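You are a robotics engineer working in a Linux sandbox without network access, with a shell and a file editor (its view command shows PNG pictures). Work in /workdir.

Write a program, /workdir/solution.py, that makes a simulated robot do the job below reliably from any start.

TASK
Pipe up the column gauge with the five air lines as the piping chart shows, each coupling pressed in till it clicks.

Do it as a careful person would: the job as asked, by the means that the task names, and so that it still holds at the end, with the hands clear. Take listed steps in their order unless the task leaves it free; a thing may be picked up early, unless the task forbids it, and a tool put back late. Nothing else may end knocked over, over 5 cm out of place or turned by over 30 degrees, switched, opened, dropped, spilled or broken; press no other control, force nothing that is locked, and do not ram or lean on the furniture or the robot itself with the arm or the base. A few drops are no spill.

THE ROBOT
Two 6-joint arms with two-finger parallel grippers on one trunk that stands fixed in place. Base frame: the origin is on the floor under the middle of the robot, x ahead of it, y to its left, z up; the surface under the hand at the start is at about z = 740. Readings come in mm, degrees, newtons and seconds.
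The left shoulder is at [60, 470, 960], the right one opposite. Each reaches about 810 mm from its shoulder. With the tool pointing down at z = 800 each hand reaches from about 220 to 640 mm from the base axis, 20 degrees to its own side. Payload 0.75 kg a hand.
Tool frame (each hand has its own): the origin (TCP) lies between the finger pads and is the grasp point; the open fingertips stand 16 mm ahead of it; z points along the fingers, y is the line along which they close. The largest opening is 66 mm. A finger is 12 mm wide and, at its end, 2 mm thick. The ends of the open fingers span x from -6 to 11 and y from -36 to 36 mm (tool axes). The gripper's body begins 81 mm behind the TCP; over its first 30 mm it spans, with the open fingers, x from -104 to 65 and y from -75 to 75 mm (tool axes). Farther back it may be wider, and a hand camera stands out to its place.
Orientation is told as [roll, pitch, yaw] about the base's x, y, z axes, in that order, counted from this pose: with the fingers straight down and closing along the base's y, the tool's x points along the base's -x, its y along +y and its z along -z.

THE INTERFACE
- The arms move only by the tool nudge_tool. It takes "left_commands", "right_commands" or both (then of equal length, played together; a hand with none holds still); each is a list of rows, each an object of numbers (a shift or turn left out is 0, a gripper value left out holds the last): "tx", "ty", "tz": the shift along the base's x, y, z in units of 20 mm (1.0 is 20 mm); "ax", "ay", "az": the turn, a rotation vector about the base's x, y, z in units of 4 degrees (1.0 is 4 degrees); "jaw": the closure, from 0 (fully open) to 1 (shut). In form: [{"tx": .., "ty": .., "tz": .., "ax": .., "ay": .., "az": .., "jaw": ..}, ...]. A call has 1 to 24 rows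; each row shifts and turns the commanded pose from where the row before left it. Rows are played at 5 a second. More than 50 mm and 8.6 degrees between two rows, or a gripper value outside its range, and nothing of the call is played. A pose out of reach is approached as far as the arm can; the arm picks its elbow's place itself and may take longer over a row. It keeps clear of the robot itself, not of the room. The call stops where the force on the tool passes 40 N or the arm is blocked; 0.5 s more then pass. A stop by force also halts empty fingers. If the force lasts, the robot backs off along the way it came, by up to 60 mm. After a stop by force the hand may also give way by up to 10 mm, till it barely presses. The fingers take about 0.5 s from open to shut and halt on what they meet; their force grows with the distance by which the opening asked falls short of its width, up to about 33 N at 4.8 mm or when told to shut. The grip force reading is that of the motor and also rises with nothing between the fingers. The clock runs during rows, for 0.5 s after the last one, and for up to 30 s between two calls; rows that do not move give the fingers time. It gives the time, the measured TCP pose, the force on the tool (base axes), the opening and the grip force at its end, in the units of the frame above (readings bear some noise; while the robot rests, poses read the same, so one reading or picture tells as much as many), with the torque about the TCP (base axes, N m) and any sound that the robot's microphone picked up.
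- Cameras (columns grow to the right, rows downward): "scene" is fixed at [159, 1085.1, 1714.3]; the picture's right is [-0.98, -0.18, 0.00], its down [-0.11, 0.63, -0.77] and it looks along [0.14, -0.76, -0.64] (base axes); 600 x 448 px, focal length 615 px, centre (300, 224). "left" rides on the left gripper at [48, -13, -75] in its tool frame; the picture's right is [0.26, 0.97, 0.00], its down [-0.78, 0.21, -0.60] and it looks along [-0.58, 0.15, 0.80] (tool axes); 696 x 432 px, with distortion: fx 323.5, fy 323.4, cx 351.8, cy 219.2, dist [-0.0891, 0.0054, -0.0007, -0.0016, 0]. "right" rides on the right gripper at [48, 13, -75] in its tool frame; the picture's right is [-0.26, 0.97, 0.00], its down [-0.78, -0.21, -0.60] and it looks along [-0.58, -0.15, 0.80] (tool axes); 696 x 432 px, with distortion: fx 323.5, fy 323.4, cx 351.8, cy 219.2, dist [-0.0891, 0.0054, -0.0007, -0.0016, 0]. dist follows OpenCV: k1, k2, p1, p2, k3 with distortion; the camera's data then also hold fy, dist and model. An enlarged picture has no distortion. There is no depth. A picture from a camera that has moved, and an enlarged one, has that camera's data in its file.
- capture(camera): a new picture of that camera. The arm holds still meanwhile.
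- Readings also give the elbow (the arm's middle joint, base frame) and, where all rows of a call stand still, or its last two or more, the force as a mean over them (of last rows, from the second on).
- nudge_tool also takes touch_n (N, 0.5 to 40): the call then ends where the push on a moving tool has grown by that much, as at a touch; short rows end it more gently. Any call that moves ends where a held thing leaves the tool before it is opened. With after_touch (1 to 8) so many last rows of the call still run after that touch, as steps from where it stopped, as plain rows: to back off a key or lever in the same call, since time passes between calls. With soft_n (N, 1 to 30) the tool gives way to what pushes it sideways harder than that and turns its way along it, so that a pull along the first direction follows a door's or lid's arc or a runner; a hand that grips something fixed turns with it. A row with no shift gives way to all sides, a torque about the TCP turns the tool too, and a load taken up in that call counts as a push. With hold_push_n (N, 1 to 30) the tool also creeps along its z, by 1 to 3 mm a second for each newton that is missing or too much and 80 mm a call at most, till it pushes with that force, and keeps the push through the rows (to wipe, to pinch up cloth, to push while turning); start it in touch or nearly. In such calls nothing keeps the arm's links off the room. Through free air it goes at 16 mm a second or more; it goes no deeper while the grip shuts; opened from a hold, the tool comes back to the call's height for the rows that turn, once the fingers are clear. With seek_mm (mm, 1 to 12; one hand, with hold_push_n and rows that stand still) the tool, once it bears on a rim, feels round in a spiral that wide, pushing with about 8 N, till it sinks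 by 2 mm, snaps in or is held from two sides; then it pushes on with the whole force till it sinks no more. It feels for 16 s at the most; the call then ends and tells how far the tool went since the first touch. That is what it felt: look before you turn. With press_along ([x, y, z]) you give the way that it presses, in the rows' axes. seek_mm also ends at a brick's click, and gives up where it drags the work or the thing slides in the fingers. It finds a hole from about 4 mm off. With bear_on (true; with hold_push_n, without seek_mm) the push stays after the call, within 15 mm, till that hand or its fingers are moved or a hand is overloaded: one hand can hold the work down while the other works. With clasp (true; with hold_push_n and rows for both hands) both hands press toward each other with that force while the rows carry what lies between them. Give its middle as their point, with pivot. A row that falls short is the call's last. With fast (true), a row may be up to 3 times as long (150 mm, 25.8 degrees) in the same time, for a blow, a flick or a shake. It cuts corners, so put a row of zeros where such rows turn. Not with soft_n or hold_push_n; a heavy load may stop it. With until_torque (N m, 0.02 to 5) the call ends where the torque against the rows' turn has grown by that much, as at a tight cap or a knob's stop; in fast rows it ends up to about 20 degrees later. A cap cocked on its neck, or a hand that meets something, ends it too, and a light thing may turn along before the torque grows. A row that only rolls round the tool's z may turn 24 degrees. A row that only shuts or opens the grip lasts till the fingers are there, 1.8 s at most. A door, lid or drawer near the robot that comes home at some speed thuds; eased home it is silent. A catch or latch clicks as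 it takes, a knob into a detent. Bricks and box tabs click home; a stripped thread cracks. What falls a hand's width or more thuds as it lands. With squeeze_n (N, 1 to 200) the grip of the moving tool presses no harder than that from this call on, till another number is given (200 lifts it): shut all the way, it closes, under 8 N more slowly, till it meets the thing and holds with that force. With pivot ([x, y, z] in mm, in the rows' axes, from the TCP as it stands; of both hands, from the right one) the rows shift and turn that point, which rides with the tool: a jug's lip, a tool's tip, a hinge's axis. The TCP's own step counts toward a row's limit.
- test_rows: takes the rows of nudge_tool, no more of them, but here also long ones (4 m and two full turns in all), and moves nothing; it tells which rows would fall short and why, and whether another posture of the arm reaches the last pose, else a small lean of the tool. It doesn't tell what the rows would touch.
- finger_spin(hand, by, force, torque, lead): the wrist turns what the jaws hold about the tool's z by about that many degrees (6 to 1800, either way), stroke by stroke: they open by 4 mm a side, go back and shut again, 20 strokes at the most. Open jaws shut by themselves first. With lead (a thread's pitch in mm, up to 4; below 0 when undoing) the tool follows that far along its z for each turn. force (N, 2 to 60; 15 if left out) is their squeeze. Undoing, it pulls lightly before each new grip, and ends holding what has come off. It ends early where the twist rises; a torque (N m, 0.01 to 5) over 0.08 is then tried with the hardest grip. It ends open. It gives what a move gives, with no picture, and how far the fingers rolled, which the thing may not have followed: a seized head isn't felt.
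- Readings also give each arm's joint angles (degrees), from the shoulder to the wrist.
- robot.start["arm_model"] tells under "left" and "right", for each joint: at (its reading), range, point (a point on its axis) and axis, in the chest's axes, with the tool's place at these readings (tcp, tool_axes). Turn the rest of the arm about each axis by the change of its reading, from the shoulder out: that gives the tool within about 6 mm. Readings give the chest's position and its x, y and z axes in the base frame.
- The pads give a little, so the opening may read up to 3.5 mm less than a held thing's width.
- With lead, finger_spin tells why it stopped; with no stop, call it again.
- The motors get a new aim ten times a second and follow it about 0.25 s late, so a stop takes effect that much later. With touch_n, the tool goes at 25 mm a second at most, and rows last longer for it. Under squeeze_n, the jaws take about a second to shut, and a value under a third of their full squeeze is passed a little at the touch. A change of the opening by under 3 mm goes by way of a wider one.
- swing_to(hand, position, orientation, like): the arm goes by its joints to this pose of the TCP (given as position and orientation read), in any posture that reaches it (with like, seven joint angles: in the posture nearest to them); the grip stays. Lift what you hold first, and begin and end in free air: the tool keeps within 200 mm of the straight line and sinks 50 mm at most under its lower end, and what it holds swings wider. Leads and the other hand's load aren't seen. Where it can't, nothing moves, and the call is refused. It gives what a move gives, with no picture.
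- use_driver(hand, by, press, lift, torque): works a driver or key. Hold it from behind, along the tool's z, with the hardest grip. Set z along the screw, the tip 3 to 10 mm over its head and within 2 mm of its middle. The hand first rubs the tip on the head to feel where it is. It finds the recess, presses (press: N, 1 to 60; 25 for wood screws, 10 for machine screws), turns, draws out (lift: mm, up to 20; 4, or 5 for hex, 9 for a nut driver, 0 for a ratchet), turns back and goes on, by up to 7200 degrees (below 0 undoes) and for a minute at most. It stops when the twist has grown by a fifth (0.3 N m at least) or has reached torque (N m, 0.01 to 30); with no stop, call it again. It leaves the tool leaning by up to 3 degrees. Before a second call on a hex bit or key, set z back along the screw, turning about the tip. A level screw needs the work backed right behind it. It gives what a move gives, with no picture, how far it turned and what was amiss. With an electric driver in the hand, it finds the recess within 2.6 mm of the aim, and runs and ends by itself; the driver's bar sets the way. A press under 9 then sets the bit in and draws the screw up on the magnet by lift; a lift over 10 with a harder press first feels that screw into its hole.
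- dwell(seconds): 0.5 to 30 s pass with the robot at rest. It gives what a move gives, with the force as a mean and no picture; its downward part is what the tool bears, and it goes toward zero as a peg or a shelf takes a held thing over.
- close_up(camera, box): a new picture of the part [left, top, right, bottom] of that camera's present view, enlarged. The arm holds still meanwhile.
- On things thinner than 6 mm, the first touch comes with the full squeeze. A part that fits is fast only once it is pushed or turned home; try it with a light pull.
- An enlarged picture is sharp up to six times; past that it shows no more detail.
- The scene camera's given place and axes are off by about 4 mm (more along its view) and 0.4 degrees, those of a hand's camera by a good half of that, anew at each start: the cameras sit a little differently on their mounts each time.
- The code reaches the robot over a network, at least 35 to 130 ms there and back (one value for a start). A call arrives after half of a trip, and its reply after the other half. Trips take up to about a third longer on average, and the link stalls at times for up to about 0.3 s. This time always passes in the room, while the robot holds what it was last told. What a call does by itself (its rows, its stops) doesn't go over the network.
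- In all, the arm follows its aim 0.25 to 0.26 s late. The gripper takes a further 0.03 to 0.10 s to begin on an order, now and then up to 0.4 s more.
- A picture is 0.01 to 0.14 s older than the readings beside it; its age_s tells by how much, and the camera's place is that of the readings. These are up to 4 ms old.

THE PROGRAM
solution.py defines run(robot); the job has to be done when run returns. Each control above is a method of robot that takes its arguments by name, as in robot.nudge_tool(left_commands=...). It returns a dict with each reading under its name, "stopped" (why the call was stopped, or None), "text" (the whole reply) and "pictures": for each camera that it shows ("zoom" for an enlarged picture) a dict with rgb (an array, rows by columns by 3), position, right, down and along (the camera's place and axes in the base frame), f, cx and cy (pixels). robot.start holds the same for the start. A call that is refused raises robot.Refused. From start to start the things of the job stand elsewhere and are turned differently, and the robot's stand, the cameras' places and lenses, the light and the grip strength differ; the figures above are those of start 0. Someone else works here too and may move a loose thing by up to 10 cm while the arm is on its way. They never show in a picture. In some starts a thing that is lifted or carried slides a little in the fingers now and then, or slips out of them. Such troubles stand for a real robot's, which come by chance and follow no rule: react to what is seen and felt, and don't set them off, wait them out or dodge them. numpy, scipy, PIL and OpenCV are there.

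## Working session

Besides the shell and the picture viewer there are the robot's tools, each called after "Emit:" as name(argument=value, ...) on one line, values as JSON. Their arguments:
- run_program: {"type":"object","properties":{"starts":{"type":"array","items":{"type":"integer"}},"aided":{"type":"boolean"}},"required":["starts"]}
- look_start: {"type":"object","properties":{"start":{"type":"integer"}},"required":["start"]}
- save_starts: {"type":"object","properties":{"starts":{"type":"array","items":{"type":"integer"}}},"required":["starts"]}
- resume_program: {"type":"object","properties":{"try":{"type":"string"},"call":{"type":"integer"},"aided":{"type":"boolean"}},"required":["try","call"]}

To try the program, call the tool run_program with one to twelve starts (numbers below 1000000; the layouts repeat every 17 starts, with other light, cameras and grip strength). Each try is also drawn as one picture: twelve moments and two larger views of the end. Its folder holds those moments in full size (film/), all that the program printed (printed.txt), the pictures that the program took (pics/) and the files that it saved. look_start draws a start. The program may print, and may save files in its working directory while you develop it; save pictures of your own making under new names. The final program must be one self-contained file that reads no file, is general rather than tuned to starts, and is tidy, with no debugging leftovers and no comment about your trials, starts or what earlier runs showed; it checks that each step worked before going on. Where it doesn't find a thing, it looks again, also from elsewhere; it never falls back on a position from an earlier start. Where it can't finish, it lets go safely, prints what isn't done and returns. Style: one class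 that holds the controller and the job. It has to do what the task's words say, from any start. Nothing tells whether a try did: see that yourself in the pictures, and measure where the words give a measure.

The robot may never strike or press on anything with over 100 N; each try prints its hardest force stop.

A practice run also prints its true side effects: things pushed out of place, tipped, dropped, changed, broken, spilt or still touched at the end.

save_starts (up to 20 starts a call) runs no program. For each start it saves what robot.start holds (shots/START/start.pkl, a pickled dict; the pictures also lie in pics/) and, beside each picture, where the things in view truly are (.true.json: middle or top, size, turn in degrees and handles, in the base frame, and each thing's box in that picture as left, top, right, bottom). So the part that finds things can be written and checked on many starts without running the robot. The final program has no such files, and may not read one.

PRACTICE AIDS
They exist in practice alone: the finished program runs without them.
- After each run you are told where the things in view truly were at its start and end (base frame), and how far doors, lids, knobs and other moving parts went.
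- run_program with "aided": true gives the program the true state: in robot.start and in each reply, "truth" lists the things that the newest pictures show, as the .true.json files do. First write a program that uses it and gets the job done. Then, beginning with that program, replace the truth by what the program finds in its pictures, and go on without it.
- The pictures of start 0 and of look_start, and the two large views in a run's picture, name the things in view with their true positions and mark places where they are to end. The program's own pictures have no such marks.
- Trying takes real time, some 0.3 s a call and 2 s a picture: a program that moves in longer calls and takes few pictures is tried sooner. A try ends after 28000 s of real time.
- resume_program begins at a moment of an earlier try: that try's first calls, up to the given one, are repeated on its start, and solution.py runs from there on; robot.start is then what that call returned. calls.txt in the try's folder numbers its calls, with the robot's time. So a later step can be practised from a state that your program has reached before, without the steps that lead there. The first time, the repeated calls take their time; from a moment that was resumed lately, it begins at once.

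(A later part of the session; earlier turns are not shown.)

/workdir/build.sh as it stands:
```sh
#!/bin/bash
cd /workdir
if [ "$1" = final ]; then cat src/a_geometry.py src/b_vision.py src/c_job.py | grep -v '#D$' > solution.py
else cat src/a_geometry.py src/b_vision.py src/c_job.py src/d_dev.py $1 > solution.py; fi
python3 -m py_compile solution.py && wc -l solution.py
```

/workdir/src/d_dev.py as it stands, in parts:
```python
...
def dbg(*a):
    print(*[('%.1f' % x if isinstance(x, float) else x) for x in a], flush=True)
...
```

```bash
cd /workdir && cat src/c_job.py
```

```text
class GaugePiper:
    """Drives the two arms and does the job."""

    def __init__(self, robot):
        self.robot = robot
        self.reading = robot.start
        self.lens, self.mount = {}, {}
        for hand in SIDE:
            self.lens[hand] = make_view(robot.start["pictures"][hand])
            tcp, axes = self.pose(hand)
            self.mount[hand] = (self.lens[hand].p - tcp) @ axes, axes.T @ self.lens[hand].R
        self.row_origin, self.row_axes = None, np.eye(3)
        self.camera_error = {hand: np.zeros(6) for hand in SIDE}    # turn and shift, high over the table
        self.loose, self.strands = {}, {}
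        self.seated = {}                                            # port -> colour
        self.missed_grips, self.missed_ports = [], []
        self.held = None                                            # middle and axes, in the tool frame
        self.clicked = False

    # ------------------------------------------------------------------------------------------ moving

    def call(self, name, **arguments):
        reply = getattr(self.robot, name)(**arguments)
        if "left_position" in reply:
            self.reading = reply
        self.clicked |= any(word in str(reply.get("heard", "")) for word in ("snap", "click"))
        dbg_call(self, name, arguments, reply)  #D
        return reply

    def pose(self, hand):
        turned = Rotation.from_euler("xyz", self.reading[hand + "_orientation"], degrees=True).as_matrix()
        return np.array(self.reading[hand + "_position"], float), turned @ np.diag([-1.0, 1, -1])

    def opening(self, hand):
        return self.reading[hand + "_grip_width"]

    def holds(self, hand):
        return 9 < self.opening(hand) < 20

    def play(self, paths, step=40, opening=None, rest=0, **options):
        """Move hands through poses, counted from where they are measured to be. False if stopped."""
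        rows = {}
        for hand, path in paths.items():
            rows[hand] = []
            for (p, R), (q, S) in zip([self.pose(hand)] + path, path):
                change = np.r_[(q - p) / 20, turn_of(S @ R.T) / 4]
                count = int(np.ceil(max(norm(q - p) / step, norm(change[3:]) / 2.1, 1)))
                rows[hand] += [dict(zip(("tx", "ty", "tz", "ax", "ay", "az"), (change / count).tolist()))] * count
        count = max(map(len, rows.values())) + rest
        jaw = {} if opening is None else {"jaw": 1 - opening / FULL_OPENING}
        for first in range(0, count, 24):
            commands = {hand + "_commands": [{**row, **jaw} for row in (own + [{}] * (count - len(own)))[first:first + 24]]
                        for hand, own in rows.items()}
            if self.call("nudge_tool", **commands, **options)["stopped"]:
                return False
        return True

    def move(self, hand, tcp, axes=None, **options):
        return self.play({hand: [(tcp, self.pose(hand)[1] if axes is None else axes)]}, **options)

    def shift(self, hand, by, **options):
        return self.move(hand, self.pose(hand)[0] + by, **options)

    def set_fingers(self, hand, opening):
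        self.call("nudge_tool", **{hand + "_commands": [{"jaw": 1 - opening / FULL_OPENING}]})

    def come_down(self, hand, tcp, axes, heights, within=0.8):
        """Lower the tool over a point in stages; each stage makes up for what the soft joints left."""
        for height in heights:
            if not self.move(hand, tcp + height * UP, axes, step=12):
                return False
        for _ in range(4):
            miss = tcp + heights[-1] * UP - self.pose(hand)[0]
            if norm(miss[:2]) < within and abs(miss[2]) < 3:
                break
            self.move(hand, self.pose(hand)[0] + miss * [1, 1, 0.5], axes)
        dbg("   down miss", tcp + heights[-1] * UP - self.pose(hand)[0], _)  #D
        return norm((tcp - self.pose(hand)[0])[:2]) < 4

    def route(self, hand, tcp, yaw, lean, tether=None):
        """The shortest way to a pose that suits the wrist; the hand turns upright if it has to."""
        start, axes = self.pose(hand)
        yaw0, lean0 = yaw_and_lean(axes)
        hubs = []
        for share in (0, 0.5, 1):
            out = (start + share * (tcp - start) - shoulder(hand)) * [1, 1, 0]
            hub = shoulder(hand) + unit(out) * np.clip(norm(out), 290, 500)
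            hub[2] = max(start[2] + share * (tcp[2] - start[2]), CARRY_Z)
            if self.row_origin is not None:
                hub -= self.row_axes[:, 0] * max(self.from_row(hub)[0] + 110, 0)
            hubs.append(hub)
        best = (np.inf, None)
        for swing in (wrap(yaw - yaw0), wrap(yaw - yaw0) - np.copysign(360, wrap(yaw - yaw0))):
            ways = [[]] + [[(*hub, yaw0, 0), (*hub, yaw0 + swing, 0)] for hub in hubs]
            ways += [[(*hubs[0], yaw0, 0), (*hubs[2], yaw0 + swing, 0)]]
            for way in ways:
                corners = np.array([(*start, yaw0, lean0), *way, (*tcp, yaw0 + swing, lean)])
                steps = np.concatenate([np.linspace(a, b, 2 + int(max(norm(b[:3] - a[:3]) / 35, norm(b[3:] - a[3:]) / 8)))[1:]
                                        for a, b in zip(corners, corners[1:])])
                path = [(s[:3], tool_axes(*s[3:])) for s in steps]
                best = min(best, (self.route_cost(hand, path, tether), path), key=lambda pair: pair[0])
        if best[0] > 100: dbg("   route cost", best[0], len(best[1]))  #D
        return best[1]

    def route_cost(self, hand, path, tether):
        cost, before = len(path), None
        for tcp, axes in path:
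            now = posture(hand, tcp, axes)
            if now is None:
                cost += 200
                continue
            if before and max(abs(now.roll - before.roll), abs(now.spin - before.spin)) > 50:
                cost += 1000
            cost += 0.5 * max(18 - now.bend, 0) + 300 * self.collides(tcp, axes)
            if tether:
                cost += max(norm(tcp - tether[0]) - tether[1], 0)
            before = now
        return cost

    def travel(self, hand, tcp, yaw, lean, tether=None, **options):
        done = self.play({hand: self.route(hand, tcp, yaw, lean, tether)}, rest=1, **options)
        p, R = self.pose(hand)
        if not done or norm(p - tcp) > 15 or self.reading[hand + "_joint angles"][5] < 0: dbg("   travel", done, p - tcp, turn_of(R @ tool_axes(yaw, lean).T), self.reading[hand + "_joint angles"])  #D
        return done and norm(p - tcp) < 30 and norm(turn_of(R @ tool_axes(yaw, lean).T)) < 10

    def rise(self, hand, z=CARRY_Z, **options):
        tcp = self.pose(hand)[0]
        return tcp[2] > z - 10 or self.shift(hand, (z - tcp[2]) * UP, **{"step": 20, **options})

    def park(self, hand):
        self.travel(hand, np.array([300, 430 * SIDE[hand], 1080]), 180, 0)

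    # ------------------------------------------------------------------------------------------ looking

    def picture(self, hand, box, error=np.zeros(6)):
        """An enlarged picture, with the tool's pose and the fingers as they stand in it."""
        view = make_view(self.call("close_up", camera=hand, box=[float(b) for b in box])["pictures"]["zoom"])
        offset, mounted = self.mount[hand]
        view.tcp = view.p - view.R @ mounted.T @ offset + error[3:]
        view.R = turn(error[:3]) @ view.R
        view.axes = view.R @ mounted.T
        view.p = view.tcp + view.axes @ offset
        view.fingers = [view.tcp + finger_points(self.opening(hand), side) @ view.axes.T for side in (1, -1)]
        return view

    def picture_of(self, hand, points):
        lens, (tcp, axes), (offset, mounted) = self.lens[hand], self.pose(hand), self.mount[hand]
        lens.p, lens.R = tcp + axes @ offset, axes @ mounted
        pixels, size = project(lens, points), np.array(lens.rgb.shape[1::-1])
        half = size / 2 * np.clip(1.12 * np.max(np.ptp(pixels, axis=0) / size), 1 / 6, 0.98)
        middle = np.clip((pixels.min(0) + pixels.max(0)) / 2, half, size - half)
        return self.picture(hand, np.r_[middle - half, middle + half])

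    def look_down(self, x, y, apart=270):
        """Pictures of a strip across the table, from both hands, in the part of the view clear of the fingers."""
        paths = {}
        for hand, side in SIDE.items():
            eye = np.array([np.clip(x - 170, 215, 390), y + side * apart, TABLE_Z + 430])
            tilt = 22.5 + bearing([eye[2] - TABLE_Z, x - eye[0]])
            offset, mounted = self.mount[hand]
            axes = turn(-self.camera_error[hand][:3]) @ turn([0, -tilt, 0]) @ np.array([[0, 1, 0], [1, 0, 0], [0, 0, -1]]) @ mounted.T
            tcp = eye - axes @ offset
            paths[hand] = self.route(hand, tcp, *yaw_and_lean(axes))[:-1] + [(tcp, axes)]
        self.play(paths, opening=0, rest=3)
        height, width = self.lens["left"].rgb.shape[:2]
        return [(hand, self.picture(hand, [left * width, 0, (left + 0.475) * width, 0.475 * height], self.camera_error[hand]))
                for hand in SIDE for left in (0.07, 0.455)]

    def find_ports(self):
        """Place the row of ports and, with it, learn how each hand's camera is off."""
        sightings = {hand: [] for hand in SIDE}
        for attempt, (x, y, apart) in enumerate(((520, 0, 230), (620, 0, 230), (570, 0, 330), (440, 0, 230), (700, 0, 180))):
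            for hand, view in self.look_down(x, y, apart):
                sightings[hand] += [(view, nut) for nut in find_nuts(top_view(view, NUT_Z))]
            matched = {hand: [(*seen[k], port) for k, port in match_row([nut for _, nut in seen])] for hand, seen in sightings.items()}
            if min(len({port for _, _, port in found}) for found in matched.values()) < (6 if attempt < 2 else 4):
                continue

            def misses(x):
                errors = x[3:].reshape(2, 6)
                terms = [x[2:3] / 2, (errors / [3.5, 3.5, 3.5, 6, 6, 6]).ravel()]
                for error, found in zip(errors, matched.values()):
                    for view, nut, port in found:
                        eye = view.tcp + error[3:] + turn(error[:3]) @ (view.p - view.tcp)
                        ray = turn(error[:3]) @ (nut - view.p)
                        spot = eye + ray * (NUT_Z - eye[2]) / ray[2]
                        terms.append((spot - PORTS[port] * level(x[2] + 90))[:2] / 2 - x[:2] / 2)
                return np.concatenate(terms)

            first = np.median([nut[:2] - [0, PORTS[port]] for found in matched.values() for _, nut, port in found], 0)
            fit = least_squares(misses, np.r_[first, np.zeros(13)], loss="soft_l1")
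            dbg("ROW", fit.x, [len(f) for f in matched.values()], np.median(np.abs(fit.fun[13:])), np.abs(fit.fun[:13]).max())  #D
            if np.median(np.abs(fit.fun[13:])) < 2 and np.abs(fit.fun[:13]).max() < 3.5:
                self.row_origin, self.row_axes = np.r_[fit.x[:2], NUT_Z], turn([0, 0, fit.x[2]])
                self.camera_error = dict(zip(SIDE, fit.x[3:].reshape(2, 6)))
                return True
        return False

    def free_ports(self, colour):
        return [port for port in CHART[colour] if port not in self.seated]

    def survey(self, again=0):
        """Find the loose couplings and the hoses; each time it is done again, from somewhat elsewhere."""
        found, strands = [], []
        nudge = 35 * np.array([np.sin(2.4 * again), 2 * np.sin(1.3 * again)])
        for ahead in (-85, -225):
            for _, view in self.look_down(*(self.row_origin[:2] + [ahead, 30] + nudge)):
                top = top_view(view, LYING_Z)
                strands.append(find_strands(top))
                for colour in filter(self.free_ports, CHART):
                    for end in find_couplings(top, colour):
                        end.clutter = clutter(strands[-1], colour, end.p, end.yaw)
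                        end.score *= 1 - 0.3 * ramp(norm((end.p - view.p)[:2]), 250, 500)
                        found.append(end)
                dbg_top(self, top, found)  #D
        self.strands = {colour: np.concatenate([s[colour] for s in strands]) for colour in CHART}
        self.loose = {colour: [] for colour in CHART}
        for end in sorted(found, key=lambda end: -end.score * 0.5**self.misses_at(end)):
            x, y, _ = self.from_row(end.p)
            taken = [other for ends in self.loose.values() for other in ends]
            if (TABLE_FRONT - 20 < x < BLOCK_FRONT + 10 and abs(y - 20) < 600
                    and len(self.loose[end.colour]) < len(self.free_ports(end.colour))
                    and all(norm(end.p - other.p) > (35 if other.colour == end.colour else 9) for other in taken)):
                self.loose[end.colour].append(end)
        dbg_survey(self)  #D

    def misses_at(self, end):
        return sum(colour == end.colour and norm(p - end.p) < 30 for colour, p in self.missed_grips)

    # ------------------------------------------------------------------------------------------ planning

    def port(self, name):
        return self.row_origin + PORTS[name] * self.row_axes[:, 1]

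    def from_row(self, points):
        return (points - self.row_origin) @ self.row_axes

    def collides(self, tcp, axes, opening=PICK_OPENING):
        """Whether the hand would meet the blocks, a seated coupling or what stands behind the ports."""
        if self.row_origin is None:
            return False
        x, y, z = self.from_row(tcp + hand_points(opening) @ axes.T).T
        tops = np.select([x > 70, x > 32, x > BLOCK_FRONT - 6], [250, 75, 2], -np.inf)
        tops[(np.abs(y - 30) > 430) & (x < 70)] = -np.inf
        for port in self.seated:
            tops[np.hypot(x, y - PORTS[port]) < 20] = 34
        return bool(np.any(z < tops))

    def plan_grip(self, hand, centre, yaw, leans=(GRIP_LEAN,)):
        """How this hand can grip a lying coupling, or None."""
        for lean in leans:
            for skew in (0, 6, -6, 12, -12):
                tcp, axes = grip_point(centre, yaw + skew, lean), tool_axes(yaw + skew, lean)
                low, high = posture(hand, tcp, axes), posture(hand, tcp + 90 * UP, axes)
                if low and high and abs(low.spin - high.spin) < 50 and not self.collides(tcp, axes):
                    cost = abs(skew) + 0.4 * max(low.reach - 560, 0) + max(15 - min(low.bend, high.bend), 0)
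                    return SimpleNamespace(skew=skew, lean=lean, cost=cost)
        return None

    def plan_plug(self, hand, port):
        """The tool's yaw for pressing a coupling into this port and how far ahead the hand lines up, or None."""
        best = None
        for azimuth in range(-60, 61, 5):
            yaw = bearing(self.row_axes[:, 0]) + 180 + azimuth
            axes = tool_axes(yaw, GRIP_LEAN - 90)
            tcp = self.port(port) + 28 * UP - 10 * level(yaw + 180)
            there = posture(hand, tcp, axes)
            for ahead in (130, 100, 70):
                before = posture(hand, tcp + 50 * UP - ahead * self.row_axes[:, 0], axes)
                if there and before and before.reach > 230 and abs(there.spin - before.spin) < 60 and not self.collides(tcp, axes, 30):
< truncated lines 273-312 >
...       cost = (8 + pull / 25 + 0.5 * self.readiness(lands, yaw, [far_port], plugs)
                        + 4 * min(clutter(self.strands, far.colour, lands, yaw, 15), 4) + 0.03 * max(self.from_row(way)[0] + 170, 0))
                best = min(best, (cost, SimpleNamespace(p=way, yaw=yaw + 180)), key=lambda pair: pair[0])
        return best

    def plan_lay_down(self, hand, end, lean, plugs):
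        """A clear place to which this hand can move a coupling and from which it can be plugged: (cost, place)."""
        free = self.free_ports(end.colour)
        tether = self.tether(end.colour)
        others = [other.p for other in self.loose[end.colour] if other is not end]
        source = tether[0] if tether else others[0] if others else end.p - 300 * level(end.yaw)
        best = (np.inf, None)
        for spot in self.spots():
            cost = norm(spot - end.p) / 40 + 0.05 * max(min(norm(spot - self.port(port)) for port in free) - 200, 0)
            if cost > best[0] or norm(spot - end.p) < 45 or tether and norm(spot - source) > tether[1] - 30:
                continue
            for twist in (0, 40, -40, 80, -80):
                yaw = bearing(spot - source) + twist
                grip = self.plan_grip(hand, spot, yaw, (lean,))
                if grip and not grip.skew:
                    total = (cost + abs(twist) / 10 + grip.cost + self.readiness(spot, yaw, free, plugs)
                             + 8 * min(clutter(self.strands, end.colour, spot, yaw, 20), 6))
                    best = min(best, (total, SimpleNamespace(p=spot, yaw=yaw)), key=lambda pair: pair[0])
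        return best

    def tether(self, colour):
        """The seated end of a line and how far from it the other end may be carried, or None."""
        for port in CHART[colour]:
            if port in self.seated:
                return self.port(port) + 30 * UP, LINE_LENGTH[colour] - 50
        return None

    def choose(self):
        """The next step: plug a coupling if one lies well, else move one to a better place."""
        plugs = {(hand, port): self.plan_plug(hand, port) for hand in SIDE for port in PORTS}
        ends = [end for ends in self.loose.values() for end in ends]
        steps = []
        for end in ends:
            end.cost = 15 * min(end.clutter, 4) + 30 * self.misses_at(end) + 120 * max(0.55 - end.score, 0)
            free = self.free_ports(end.colour)
            far = next((other for other in self.loose[end.colour] if other is not end), None)
            for hand in SIDE:
                grip = self.plan_grip(hand, end.p, end.yaw)
                for port in free:
                    if not grip or not plugs[hand, port]:
                        continue
                    cost, drag = 0, None
                    if len(free) == 2:
                        far_port = free[1 - free.index(port)]
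                        cost, drag = self.plan_drag(hand, far, port, far_port, plugs) if far else (60, None)
                        cost += 25 * bool(far and (end.p - far.p) @ (self.port(port) - self.port(far_port)) < 0)
                    rank = 8 * [p for p in PORT_ORDER if p not in self.seated].index(port)
                    cost += end.cost + grip.cost + 0.5 * plugs[hand, port].cost + 15 * sum(miss[0] == port for miss in self.missed_ports)
                    steps.append(SimpleNamespace(cost=cost, rank=rank, hand=hand, end=end, grip=grip, port=port, plug=plugs[hand, port], drag=drag))
        if not any(step.cost < 60 for step in steps):
            for end in ends:
                for hand in SIDE:
                    grip = self.plan_grip(hand, end.p, end.yaw, (GRIP_LEAN, 18, 0))
                    if grip:
                        cost, spot = self.plan_lay_down(hand, end, grip.lean, plugs)
                        steps.append(SimpleNamespace(cost=50 + 0.7 * end.cost + grip.cost + 0.5 * cost, rank=0, hand=hand, end=end, grip=grip, port=None, spot=spot))
        dbg_steps(self, steps)  #D
        return min((step for step in steps if step.cost < np.inf), key=lambda step: step.cost + step.rank, default=None)

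    # ------------------------------------------------------------------------------------------ handling

    def locate_lying(self, hand, colour, centre, reach):
        """The pose of the coupling of this colour that lies within reach of a place, from close by, or None."""
        view = self.picture_of(hand, centre + (reach + 22) * STAR[[0, 1, 3, 4]])
        top = top_view(view, centre[2])
        found = [end for end in find_couplings(top, colour) if norm(end.p - centre) < reach + 20]
        if not found:
            dbg_top(self, top, found, save=True)  #D
            return None
        end = max(found, key=lambda end: end.score - 0.003 * norm(end.p - centre))
        poses = [(end.p + depth * unit(end.p - view.p), np.array([level(yaw + 90), UP, level(yaw)]).T)
                 for depth in (-10, -5, 0, 5, 10) for yaw in end.yaw + np.array([-4, 0, 4])]
        fit = fit_coupling(view, poses, 3)
        dbg("   lying %.2f fit %.2f" % (end.score, fit.share), end.p - centre, fit.p - end.p, wrap(bearing(fit.R[:, 2]) - end.yaw), "clutter %.2f" % clutter(find_strands(top), colour, end.p, end.yaw))  #D
        if fit.share > 0.5:
            end.p, end.yaw = fit.p, bearing(fit.R[:, 2])
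        return end if fit.share > 0.5 or end.score > 0.5 else None

    def pick(self, hand, end, grip):
        """Grip a lying coupling and lift it. True if it is held."""
        lean, yaw = grip.lean, end.yaw + grip.skew
        over = grip_point(end.p, yaw, lean)
        if not self.travel(hand, over + (CARRY_Z - over[2] - 20) * UP, yaw, lean, opening=FULL_OPENING):
            return False
        for reach, heights in ((45, (35, 22)), (14, (12, 6))):
            end = self.locate_lying(hand, end.colour, end.p, reach)
            grip = end and self.plan_grip(hand, end.p, end.yaw, (lean,))
            if not grip:
                return False
            tcp, axes = grip_point(end.p, end.yaw + grip.skew, lean), tool_axes(end.yaw + grip.skew, lean)
            if abs(wrap(end.yaw - yaw)) > 25 and not self.travel(hand, tcp + 90 * UP, end.yaw + grip.skew, lean):
                return False
            yaw = end.yaw
            if reach > 20:
                self.move(hand, tcp + 55 * UP, axes, opening=PICK_OPENING)
            if not self.come_down(hand, tcp, axes, heights, within=0.08 * heights[-1] + 0.6):
                return False
        for touch in (6, 11):
            self.move(hand, tcp - 5 * UP, axes, step=5, touch_n=touch)
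            dbg("   touch", self.pose(hand)[0] - tcp, self.reading["stopped"] is not None, self.reading[hand + "_contact_force"])  #D
            if self.pose(hand)[0][2] < tcp[2] + 3:
                break
        if self.pose(hand)[0][2] > tcp[2] + 7:
            return False
        self.set_fingers(hand, 0)
        dbg("   width", self.opening(hand))  #D
        return self.holds(hand) and self.rise(hand, step=15) and self.holds(hand)

    def lay_down(self, hand, spot, lean, tether):
        tcp = grip_point(spot.p, spot.yaw, lean)
        if self.travel(hand, tcp + (CARRY_Z - tcp[2]) * UP, spot.yaw, lean, tether, step=30):
            self.move(hand, tcp + 25 * UP, tool_axes(spot.yaw, lean), step=20)
            self.move(hand, tcp - 10 * UP, step=5, touch_n=6)

    def measure_held(self, hand):
        """See how the coupling sits in the fingers. False if it can't be pressed in like that."""
        tcp, axes = self.pose(hand)
        nominal = turn([0, 90 - GRIP_LEAN, 0])
        middle = np.array([0, 0, 11.6])
        view = self.picture_of(hand, tcp + np.r_[middle + 31 * nominal[:, 2] + 9 * STAR, middle - 4 * nominal[:, 2] + 7 * STAR] @ axes.T)
        poses = []
        for swivel in range(-18, 19, 6):
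            R = view.axes @ nominal @ turn([0, swivel, 0])
            poses += [(view.tcp + view.axes @ [0, 0, z] + GRIP_BACK * R[:, 2], R) for z in (6, 9.5, 13)]
        fit = fit_coupling(view, poses, 7)
        self.held = (fit.p - view.tcp) @ view.axes, view.axes.T @ fit.R
        dbg("   held %.2f" % fit.share, self.held[0], turn_of(self.held[1]))  #D
        return fit.share > 0.4 and norm(turn_of(nominal.T @ self.held[1])) < 18

    def nose(self):
        """The tip of the held coupling, in the tool frame."""
        return self.held[0] + HALF_LENGTH * self.held[1][:, 2]

    def locate_port(self, hand, place, leaning, span):
        """Look at a port's nut. Gives where the nose has to go and how the camera sees level things lean, or None."""
        tcp, axes = self.pose(hand)
        points = place - 3 * UP + (10 + span) * STAR
        if span < 8:
            points = np.r_[points, tcp + axes @ self.held[0] + 5 * STAR]
        view = self.picture_of(hand, points)
        if span < 8:
            before = view.tcp + view.axes @ self.held[0], view.axes @ self.held[1]
            fit = fit_outline(view, coupling_outline, before, (1, 1, 1, 2, 2, 0.01))
            dbg("   drift %.2f" % fit.share, (fit.p - before[0]) @ view.axes, turn_of(before[1].T @ fit.R))  #D
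            if fit.share > 0.45:
                self.held = (fit.p - view.tcp) @ view.axes, view.axes.T @ fit.R
            elif not self.measure_held(hand):
                return None
        nut = fit_nut(view, place, leaning @ self.row_axes, span)
        dbg("   nut %.2f" % nut.share, nut.p - place, turn_of(nut.R))  #D
        if nut.share < 0.55 or norm(nut.p - place) > 1.3 * span + 5:
            return None
        leaning = nut.R @ self.row_axes.T
        tip = view.tcp + view.axes @ self.nose()
        return tip + (nut.p - tip) @ leaning, leaning

    def aim(self, hand, place, leaning):
        """The tool's pose with the nose's tip at a place and the coupling upright."""
        axes = self.pose(hand)[1]
        axes = turn(np.degrees(np.cross(axes @ self.held[1][:, 2], -leaning[:, 2]))) @ axes
        return place - axes @ self.nose(), axes

    def plug(self, hand, port, plan, tether):
        """Carry the held coupling to a port, coming from the front, and press it in. True once it has clicked."""
        place, leaning = self.port(port), np.eye(3)
        front = -self.row_axes[:, 0]
        if not (self.travel(hand, place + plan.ahead * front + 80 * UP, plan.yaw, GRIP_LEAN - 90, tether, step=30)
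                and self.holds(hand) and self.measure_held(hand)):
            return False
        back, aside = level(plan.yaw), level(plan.yaw + 90)
        for offset in ((32, 16, 24), (32, -16, 24), (15, 0, 30)):
            if not self.move(hand, *self.aim(hand, place + np.array([back, aside, UP]).T @ offset, leaning), step=25, rest=2):
                return False
            seen = self.locate_port(hand, place, leaning, 17)
            if seen:
                break
        else:
            return False
        dbg("   port off", seen[0] - place)  #D
        for push in (18, 22, 22):
            place, leaning = seen
            if not self.come_down(hand, *self.aim(hand, place, leaning), (18, 11), within=2.5) or not self.holds(hand):
                return False
            seen = self.locate_port(hand, place, leaning, 5) or seen
            tcp, axes = self.aim(hand, *seen)
            self.come_down(hand, tcp, axes, (7, 4))
            if self.press(hand, push, tcp):
                return True
            self.move(hand, tcp + 15 * UP, step=8)
            if not (self.holds(hand) and self.measure_held(hand)):
                break
        return False

    def press(self, hand, push, mouth):
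        """Press the coupling straight down, feeling for the socket, till it clicks."""
        self.clicked = False
        down = {hand + "_commands": [{}] * 3, "press_along": [0, 0, -1]}
        self.call("nudge_tool", **down, hold_push_n=push, seek_mm=4)
        dbg("   press", self.clicked, self.pose(hand)[0] - mouth, self.reading[hand + "_contact_force"], self.reading.get("the %s tool went since the first touch" % hand), (self.reading["stopped"] or "")[28:90])  #D
        if not self.clicked and self.pose(hand)[0][2] < mouth[2] - 4:
            self.call("nudge_tool", **{**down, hand + "_commands": [{}] * 8}, hold_push_n=push + 4)
            dbg("   press on", self.clicked, self.pose(hand)[0] - mouth, self.reading[hand + "_contact_force"])  #D
        return self.clicked

    def let_go(self, hand):
        """Open the fingers and draw them back along their length, out from under any hose."""
        self.set_fingers(hand, 30)
        axes = self.pose(hand)[1]
        self.shift(hand, -45 * axes[:, 2], step=15)
        self.shift(hand, -45 * axes[:, 2], step=25)
        self.rise(hand)

    def put_back(self, hand, end):
        """Lay a coupling that couldn't be plugged on the table again."""
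        self.rise(hand, TABLE_Z + 115)
        ahead = self.from_row(self.pose(hand)[0])[0]
        self.shift(hand, -self.row_axes[:, 0] * max(ahead + 100, 0), step=25)
        if self.holds(hand):
            plugs = {(h, port): self.plan_plug(h, port) for h in SIDE for port in CHART[end.colour]}
            spot = self.plan_lay_down(hand, end, GRIP_LEAN, plugs)[1] or end
            self.lay_down(hand, spot, GRIP_LEAN, self.tether(end.colour))

    def carry_out(self, step):
        hand, end, tether = step.hand, step.end, self.tether(step.end.colour)
        self.park("left" if hand == "right" else "right")
        if not self.pick(hand, end, step.grip):
            dbg("  PICK FAILED")  #D
            self.missed_grips.append((end.colour, end.p))
        elif step.port is None:
            self.lay_down(hand, step.spot, step.grip.lean, tether)
        else:
            if step.drag:
                self.travel(hand, step.drag.p, step.drag.yaw, 0, step=25)
            if self.holds(hand) and self.plug(hand, step.port, step.plug, tether):
                self.seated[step.port] = end.colour
            else:
                dbg("  PLUG FAILED", self.opening(hand))  #D
                dbg_scene(self, self.port(step.port))  #D
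                self.missed_ports.append((step.port, hand, step.plug.yaw))
                self.put_back(hand, end)
        self.let_go(hand)

    # ------------------------------------------------------------------------------------------ the job

    def run(self):
        if self.find_ports():
            fruitless = 0
            while len(self.seated) < len(PORTS) and fruitless < 4:
                done = len(self.seated)
                self.survey(fruitless)
                step = self.choose()
                if step:
                    self.carry_out(step)
                fruitless = 0 if len(self.seated) > done else fruitless + 1
        for hand in SIDE:
            self.park(hand)
        for colour in filter(self.free_ports, CHART):
            print(f"Not done: the {colour} line is not in port {' or '.join(self.free_ports(colour))}.")


def run(robot):
    GaugePiper(robot).run()
```

```bash
cd /workdir && cat src/d_dev.py; cat last.sh; cat mont.py; cat t.py
```

```text
# ---- development only ----
import pickle, time, traceback
np.set_printoptions(precision=1, suppress=True, linewidth=200)
DEV = SimpleNamespace(n=0, pic=0, truth={}, me=None, tops=[], t0=time.time(), states=[])
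def dbg(*a):
    print(*[('%.1f' % x if isinstance(x, float) else x) for x in a], flush=True)
def dbg_call(me, name, args, reply):
    DEV.n += 1; DEV.me = me
    if reply.get('truth') is not None and name in ('close_up', 'capture'): DEV.seen = reply['truth']; DEV.all = getattr(DEV, 'all', []) + reply['truth']
    s = reply.get('stopped')
    if s and 'touch_n' not in args and 'seek_mm' not in args: dbg('   STOP call', DEV.n, s[:110])
    if 'out of reach' in reply.get('text', ''): dbg('   REACH call', DEV.n, [l for l in reply['text'].split('\n') if 'out of reach' in l][0][:120])
    if reply.get('heard') and 'hold_push_n' not in args: dbg('   HEARD call', DEV.n, reply['heard'])
def dbg_fit(view, pixels, good):
    if getattr(view, 'im', None) is None: view.im = view.rgb[..., ::-1].copy()
    for u, g in zip(pixels, good): cv2.circle(view.im, (int(np.clip(u[0], -99, 999) * 16), int(np.clip(u[1], -99, 999) * 16)), 14, (0, 255, 0) if g else (0, 0, 255), -1, cv2.LINE_AA, 4)
    cv2.putText(view.im, str(DEV.n), (5, 22), 0, .7, (255, 0, 255), 2)
    cv2.imwrite('fit%03d.jpg' % DEV.n, view.im)
def dbg_top(me, top, found, save=False):
    if save: cv2.imwrite('lost%03d.jpg' % DEV.n, top.rgb[::-1, ::-1, ::-1])
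    else: DEV.tops.append(top)
def dbg_survey(me):
    lo = me.row_origin[:2] + [-330, -600]; im = np.zeros((400, 1240, 3), np.float32); best = np.full(im.shape[:2], 1e9)
    X, Y = np.meshgrid(np.arange(400) + lo[0], np.arange(1240) + lo[1], indexing='ij')
    for t in DEV.tops:
        a = sample(t.rgb, np.dstack([Y - t.corner[1], X - t.corner[0]])); d = np.hypot(X - t.eye[0] - 150, Y - t.eye[1]) + 1e9 * (cv2.erode(a.sum(2), np.ones((3, 3))) < 1)
        im[d < best] = a[d < best]; best = np.minimum(best, d)
    DEV.tops = []; im = im[::-1, ::-1, ::-1].astype(np.uint8).copy(); px = lambda p: (int(1239 - p[1] + lo[1]), int(399 - p[0] + lo[0])); out = []
    for c, ends in me.loose.items():
        for e in ends:
            cv2.line(im, px(e.p + 24 * level(e.yaw)), px(e.p + 45 * level(e.yaw)), (255, 0, 255), 1); cv2.putText(im, '%s%.1f/%.1f' % (c[:3], e.score, e.clutter), px(e.p + [-22, 30, 0]), 0, .4, (255, 0, 255), 1)
            T = [t['centre'] for t in getattr(DEV, 'all', []) if t['name'] == c + ' coupling']
            out.append('%s(%.0f,%.0f,%.0f s%.2f c%.1f%s)' % (c[:3], *e.p[:2], e.yaw, e.score, e.clutter, ' e%.0f' % min(norm(e.p - t) for t in T) if T else ''))
    DEV.all = []
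    cv2.putText(im, str(DEV.n), (5, 22), 0, .7, (255, 0, 255), 2); cv2.imwrite('map%03d.jpg' % DEV.n, im)
    dbg('SURVEY call', DEV.n, 't=%.0f real %.0f' % (me.reading['clock'], time.time() - DEV.t0), *out)
    pickle.dump({k: v for k, v in me.__dict__.items() if k not in ('robot', 'reading')}, open('state%03d.pkl' % DEV.n, 'wb'))
def dbg_steps(me, steps):
    for s in sorted(steps, key=lambda s: s.cost + s.rank)[:1]:
        dbg('STEP', s.hand, s.end.colour, s.end.p[:2], '->', s.port or (s.spot and (s.spot.p[:2], round(s.spot.yaw))), 'cost', float(s.cost), 'rank', s.rank, 'lean', s.grip.lean, 'skew', s.grip.skew,
            *(('az', float(wrap(s.plug.yaw - 180)), 'ahead', s.plug.ahead, 'drag', s.drag and s.drag.p[:2]) if s.port else ()))
def dbg_scene(me, X, half=130):
    v = DEV.scene; u = project(v, X); w = min(v.f[0] * half / ((X - v.p) @ v.R[:, 2]), 299); h = w * 448 / 600; u = np.clip(u, [w, h], [600 - w, 448 - h])
    r = me.call('close_up', camera='scene', box=[float(b) for b in (u[0] - w, u[1] - h, u[0] + w, u[1] + h)]); cv2.imwrite('scene%03d.jpg' % DEV.n, r['pictures']['zoom']['rgb'][..., ::-1])
def run(robot):
    DEV.scene = make_view(robot.start['pictures']['scene'])
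    me = GaugePiper(robot)
    try:
        me.run()
        me.survey()
        dbg('RESULT', len(me.seated), 'misses', len(me.missed_grips), len(me.missed_ports))
    except Exception: traceback.print_exc(); print(traceback.format_exc())
#!/bin/bash
ls -d /workdir/runs/* | sort | tail -n ${1:-1}
import sys, cv2, numpy as np
def mont(files, out, cols=2, scale=1.0):
    ims=[cv2.imread(f) if isinstance(f,str) else f for f in files]
    ims=[cv2.resize(i,None,fx=scale,fy=scale,interpolation=cv2.INTER_CUBIC if scale>1 else cv2.INTER_AREA) for i in ims]
    h=max(i.shape[0] for i in ims); w=max(i.shape[1] for i in ims)
    rows=(len(ims)+cols-1)//cols
    M=np.zeros((rows*h,cols*w,3),np.uint8)
    for k,i in enumerate(ims):
        M[(k//cols)*h:(k//cols)*h+i.shape[0],(k%cols)*w:(k%cols)*w+i.shape[1]]=i
    cv2.imwrite(out,M)
if __name__=='__main__':
    mont(sys.argv[4:],sys.argv[1],int(sys.argv[2]),float(sys.argv[3]))
import solution as S, numpy as np, pickle, json, time
from types import SimpleNamespace as NS
rows=np.load('v/rows.npy')
for i in range(17):
    st=pickle.load(open('shots/%d/start.pkl'%i,'rb')); me=S.GaugePiper(NS(start=st))
    me.row_origin=np.r_[np.round(rows[i,:2],-1),782]
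    T=json.load(open('shots/%d/pics/000_scene.true.json'%i))['things']
    me.loose={c:[] for c in S.CHART}; me.strands={}
    for c in S.CHART:
        ln=[t for t in T if t['name']==c+' air line']
        P=np.array(ln[0]['corners']); me.strands[c]=np.concatenate([np.linspace(a,b,int(np.linalg.norm(a-b))) for a,b in zip(P[:-1,:2],P[1:,:2])])
        for t in T:
            if t['name']==c+' coupling':
                C=np.array(t['centre']); e=min(P,key=lambda x:abs(np.linalg.norm(C-x)-21)); y=t['yaw']+90
                if S.level(y)@(C-e)<0: y+=180
                me.loose[c].append(NS(colour=c,p=C,yaw=S.wrap(y),score=1,clutter=0))
    print('==',i,me.row_origin[:2]); out=[]; t0=time.time()
    S.dbg_steps=lambda *a:0
    for k in range(16):
        if len(me.seated)==10: break
        s=me.choose()
        if s is None: out.append('STUCK'); break
        far=[e for e in me.loose[s.end.colour] if e is not s.end]
        if s.port:
            me.seated[s.port]=s.end.colour; me.loose[s.end.colour]=far
            out.append('%s:%s/%d/%d%s'%(s.hand[0],s.port,S.wrap(s.plug.yaw-180),s.cost,'+drag' if s.drag else '')); W=s.drag and s.drag.p*[1,1,0]+[0,0,747]
        else:
            out.append('%s:MOVE-%s(l%d)'%(s.hand[0],s.end.colour,s.grip.lean)); s.end.p=s.spot.p; s.end.yaw=s.spot.yaw; W=s.spot.p
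        if W is not None and far:
            f=far[0]; L=np.sqrt(S.LINE_LENGTH[f.colour]**2-123**2)
            if S.norm(f.p-W)>L: f.yaw=S.bearing(f.p-W); f.p=W+L*S.unit(f.p-W)
    print(' '.join(out),'%.0fs'%(time.time()-t0))
```

```bash
cd /workdir && sed -n 270,316p src/c_job.py
```

```text
            for ahead in (130, 100, 70):
                before = posture(hand, tcp + 50 * UP - ahead * self.row_axes[:, 0], axes)
                if there and before and before.reach > 230 and abs(there.spin - before.spin) < 60 and not self.collides(tcp, axes, 30):
                    cost = (0.15 * abs(azimuth) + 0.6 * max(38 - there.bend, 0) + 0.5 * max(20 - before.bend, 0)
                            + 0.3 * max(there.reach - 550, 0) + 0.5 * max(abs(there.spin) - 155, 0) + 0.1 * (130 - ahead)
                            + 12 * sum(miss[:2] == (port, hand) and abs(wrap(miss[2] - yaw)) < 15 for miss in self.missed_ports))
                    if best is None or cost < best.cost:
                        best = SimpleNamespace(yaw=yaw, ahead=ahead, cost=cost)
                    break
        return best

    def readiness(self, centre, yaw, ports, plugs):
        """The cost of taking a coupling from such a place straight to one of these ports; inf if no hand can."""
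        costs = [np.inf]
        for hand in SIDE:
            ways = [plugs[hand, port].cost for port in ports if plugs[hand, port]]
            grip = ways and self.plan_grip(hand, centre, yaw)
            if grip:
                costs.append(grip.cost + min(ways))
        return min(costs)

    def spots(self):
        """Places on the table, well away from its edges and from the blocks."""
        return [self.row_origin + self.row_axes @ [x, y, LYING_Z - NUT_Z]
                for x in range(TABLE_FRONT + 45, -100, 35) for y in range(-490, 531, 40)]

    def plan_drag(self, hand, far, port, far_port, plugs):
        """Where the first end has to be carried on its way, so that the far end comes to lie well: (cost, place)."""
        length = LINE_LENGTH[far.colour]
        best = (np.inf, None)
        if norm((far.p - self.port(port))[:2]) < length - 60:
            best = (min(self.readiness(far.p, far.yaw, [far_port], plugs), 45), None)
            if best[0] < 35:
                return 0, None
        span = np.sqrt(length**2 - (CARRY_Z - LYING_Z)**2)
        for spot in self.spots():
            pull = norm(far.p - spot) - span
            lands, yaw = spot + span * unit(far.p - spot), bearing(far.p - spot)
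            if pull < 20 or norm((lands - self.port(port))[:2]) > length - 90 or self.from_row(lands)[0] > -85:
                continue
            way = spot + (CARRY_Z - LYING_Z) * UP
            if 8 + pull / 25 < best[0] and posture(hand, way, tool_axes(yaw + 180, 0)):
                cost = (8 + pull / 25 + 0.5 * self.readiness(lands, yaw, [far_port], plugs)
                        + 4 * min(clutter(self.strands, far.colour, lands, yaw, 15), 4) + 0.03 * max(self.from_row(way)[0] + 170, 0))
                best = min(best, (cost, SimpleNamespace(p=way, yaw=yaw + 180)), key=lambda pair: pair[0])
        return best
```

```bash
cd /workdir && python3 - <<'E'
import re
s=open('src/d_dev.py').read()
s=s.replace("""    print(*[('%.1f' % x if isinstance(x, float) else x) for x in a], flush=True)""","""    with open('log.txt', 'a') as f: print(*[('%.1f' % x if isinstance(x, float) else x) for x in a], file=f)""")
s=s.replace("""        dbg('RESULT', len(me.seated), 'misses', len(me.missed_grips), len(me.missed_ports))""","""        dbg('RESULT', len(me.seated), 'misses', len(me.missed_grips), len(me.missed_ports)); print('RESULT', len(me.seated), 'misses', len(me.missed_grips), len(me.missed_ports))""")
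s=s.replace("except Exception: traceback.print_exc(); print(traceback.format_exc())","except Exception: dbg(traceback.format_exc()); print(traceback.format_exc())")
open('src/d_dev.py','w').write(s)
E
./build.sh; ls runs/013*; ls shots/0/pics
```

```text
1076 solution.py
calls.txt
film
film.png
log.pkl
pics
printed.txt
solution.py
000_left.json
000_left.png
000_left.true.json
000_right.json
000_right.png
000_right.true.json
000_scene.json
000_scene.png
000_scene.true.json
```

View /workdir/start0/pics/000_scene.png

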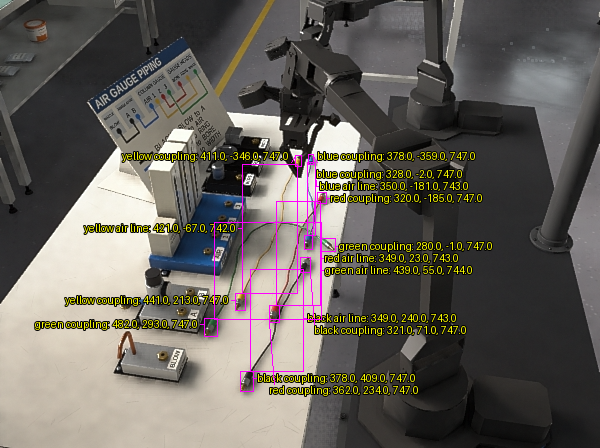

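Emit:
run_program(starts=[0,4], aided=true)

```text
start 0: the program ran to its end; ended at 693 s after 568 calls; force stops 2, the hardest at 43 N; side effects: none; picture: runs/014_start0/film.png
truly, at the start (base frame, mm): black air line middle [349.0, 240.0, 743.0]; black coupling middle [378.0, 409.0, 747.0], turned -12.0 degrees; black coupling middle [321.0, 71.0, 747.0], turned -12.0 degrees; blue air line middle [350.0, -181.0, 743.0]; blue coupling middle [328.0, -2.0, 747.0], turned 10.0 degrees; blue coupling middle [378.0, -359.0, 747.0], turned 2.0 degrees; yellow air line middle [421.0, -67.0, 742.0]; yellow coupling middle [441.0, 213.0, 747.0], turned -6.0 degrees; yellow coupling middle [411.0, -346.0, 747.0], turned -10.0 degrees; red air line middle [349.0, 23.0, 743.0]; red coupling middle [362.0, 234.0, 747.0], turned -7.0 degrees; red coupling middle [320.0, -185.0, 747.0], turned -99.0 degrees; green air line middle [439.0, 55.0, 744.0]; green coupling middle [482.0, 293.0, 747.0], turned -9.0 degrees; green coupling middle [280.0, -1.0, 747.0], turned 141.0 degrees
truly, at the end (base frame, mm): black air line middle [444.0, -51.0, 745.0]; black coupling middle [483.0, -192.0, 747.0], turned 17.0 degrees; black coupling middle [414.0, -16.0, 748.0], turned 68.0 degrees; blue air line middle [550.0, 174.0, 882.0]; blue coupling middle [540.0, 230.0, 789.0], turned 28.0 degrees; blue coupling middle [540.0, 100.0, 789.0], turned -149.0 degrees; yellow air line middle [552.0, -86.0, 806.0]; yellow coupling middle [540.0, 40.0, 789.0], turned 1.0 degrees; yellow coupling middle [540.0, -285.0, 789.0], turned -95.0 degrees; red air line middle [551.0, -101.0, 801.0]; red coupling middle [540.0, -20.0, 789.0], turned -14.0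 degrees; red coupling middle [540.0, -195.0, 789.0], turned -95.0 degrees; green air line middle [559.0, -223.0, 815.0]; green coupling middle [540.0, -81.0, 797.0], turned 68.0 degrees; green coupling middle [540.0, -375.0, 789.0], turned 163.0 degrees
[ WARN:0@1706.890] global loadsave.cpp:1063 imwrite_ Unsupported depth image for selected encoder is fallbacked to CV_8U.
Not done: the black line is not in port BLOW or A.
Not done: the green line is not in port 3.
RESULT 7 misses 4 2

start 4: the program ran to its end; ended at 847 s after 673 calls; force stops 0; side effects: none; picture: runs/014_start4/film.png
truly, at the start (base frame, mm): black air line middle [385.0, 362.0, 743.0]; black coupling middle [408.0, 532.0, 747.0], turned -10.0 degrees; black coupling middle [363.0, 192.0, 747.0], turned -10.0 degrees; blue air line middle [409.0, -147.0, 743.0]; blue coupling middle [382.0, 33.0, 747.0], turned 2.0 degrees; blue coupling middle [431.0, -327.0, 747.0], turned -1.0 degrees; yellow air line middle [497.0, 90.0, 742.0]; yellow coupling middle [507.0, 372.0, 747.0], turned -5.0 degrees; yellow coupling middle [488.0, -191.0, 747.0], turned -4.0 degrees; red air line middle [414.0, 46.0, 743.0]; red coupling middle [418.0, 256.0, 747.0], turned -8.0 degrees; red coupling middle [382.0, -159.0, 747.0], turned -108.0 degrees; green air line middle [447.0, 51.0, 742.0]; green coupling middle [464.0, 322.0, 747.0], turned -4.0 degrees; green coupling middle [430.0, -220.0, 747.0], turned -3.0 degrees
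truly, at the end (base frame, mm): black air line middle [610.0, 402.0, 875.0]; black coupling middle [590.0, 450.0, 789.0], turned 61.0 degrees; black coupling middle [590.0, 335.0, 789.0], turned -167.0 degrees; blue air line middle [617.0, 201.0, 874.0]; blue coupling middle [590.0, 280.0, 789.0], turned 12.0 degrees; blue coupling middle [590.0, 150.0, 789.0], turned 151.0 degrees; yellow air line middle [576.0, -33.0, 810.0]; yellow coupling middle [590.0, 90.0, 789.0], turned 0.0 degrees; yellow coupling middle [590.0, -235.0, 789.0], turned 126.0 degrees; red air line middle [580.0, -41.0, 803.0]; red coupling middle [590.0, 30.0, 789.0], turned -4.0 degrees; red coupling middle [590.0, -145.0, 789.0], turned -31.0 degrees; green air line middle [600.0, -221.0, 818.0]; green coupling middle [590.0, -30.0, 790.0], turned -157.0 degrees; green coupling middle [590.0, -325.0, 789.0], turned -152.0 degrees
RESULT 10 misses 0 2
```

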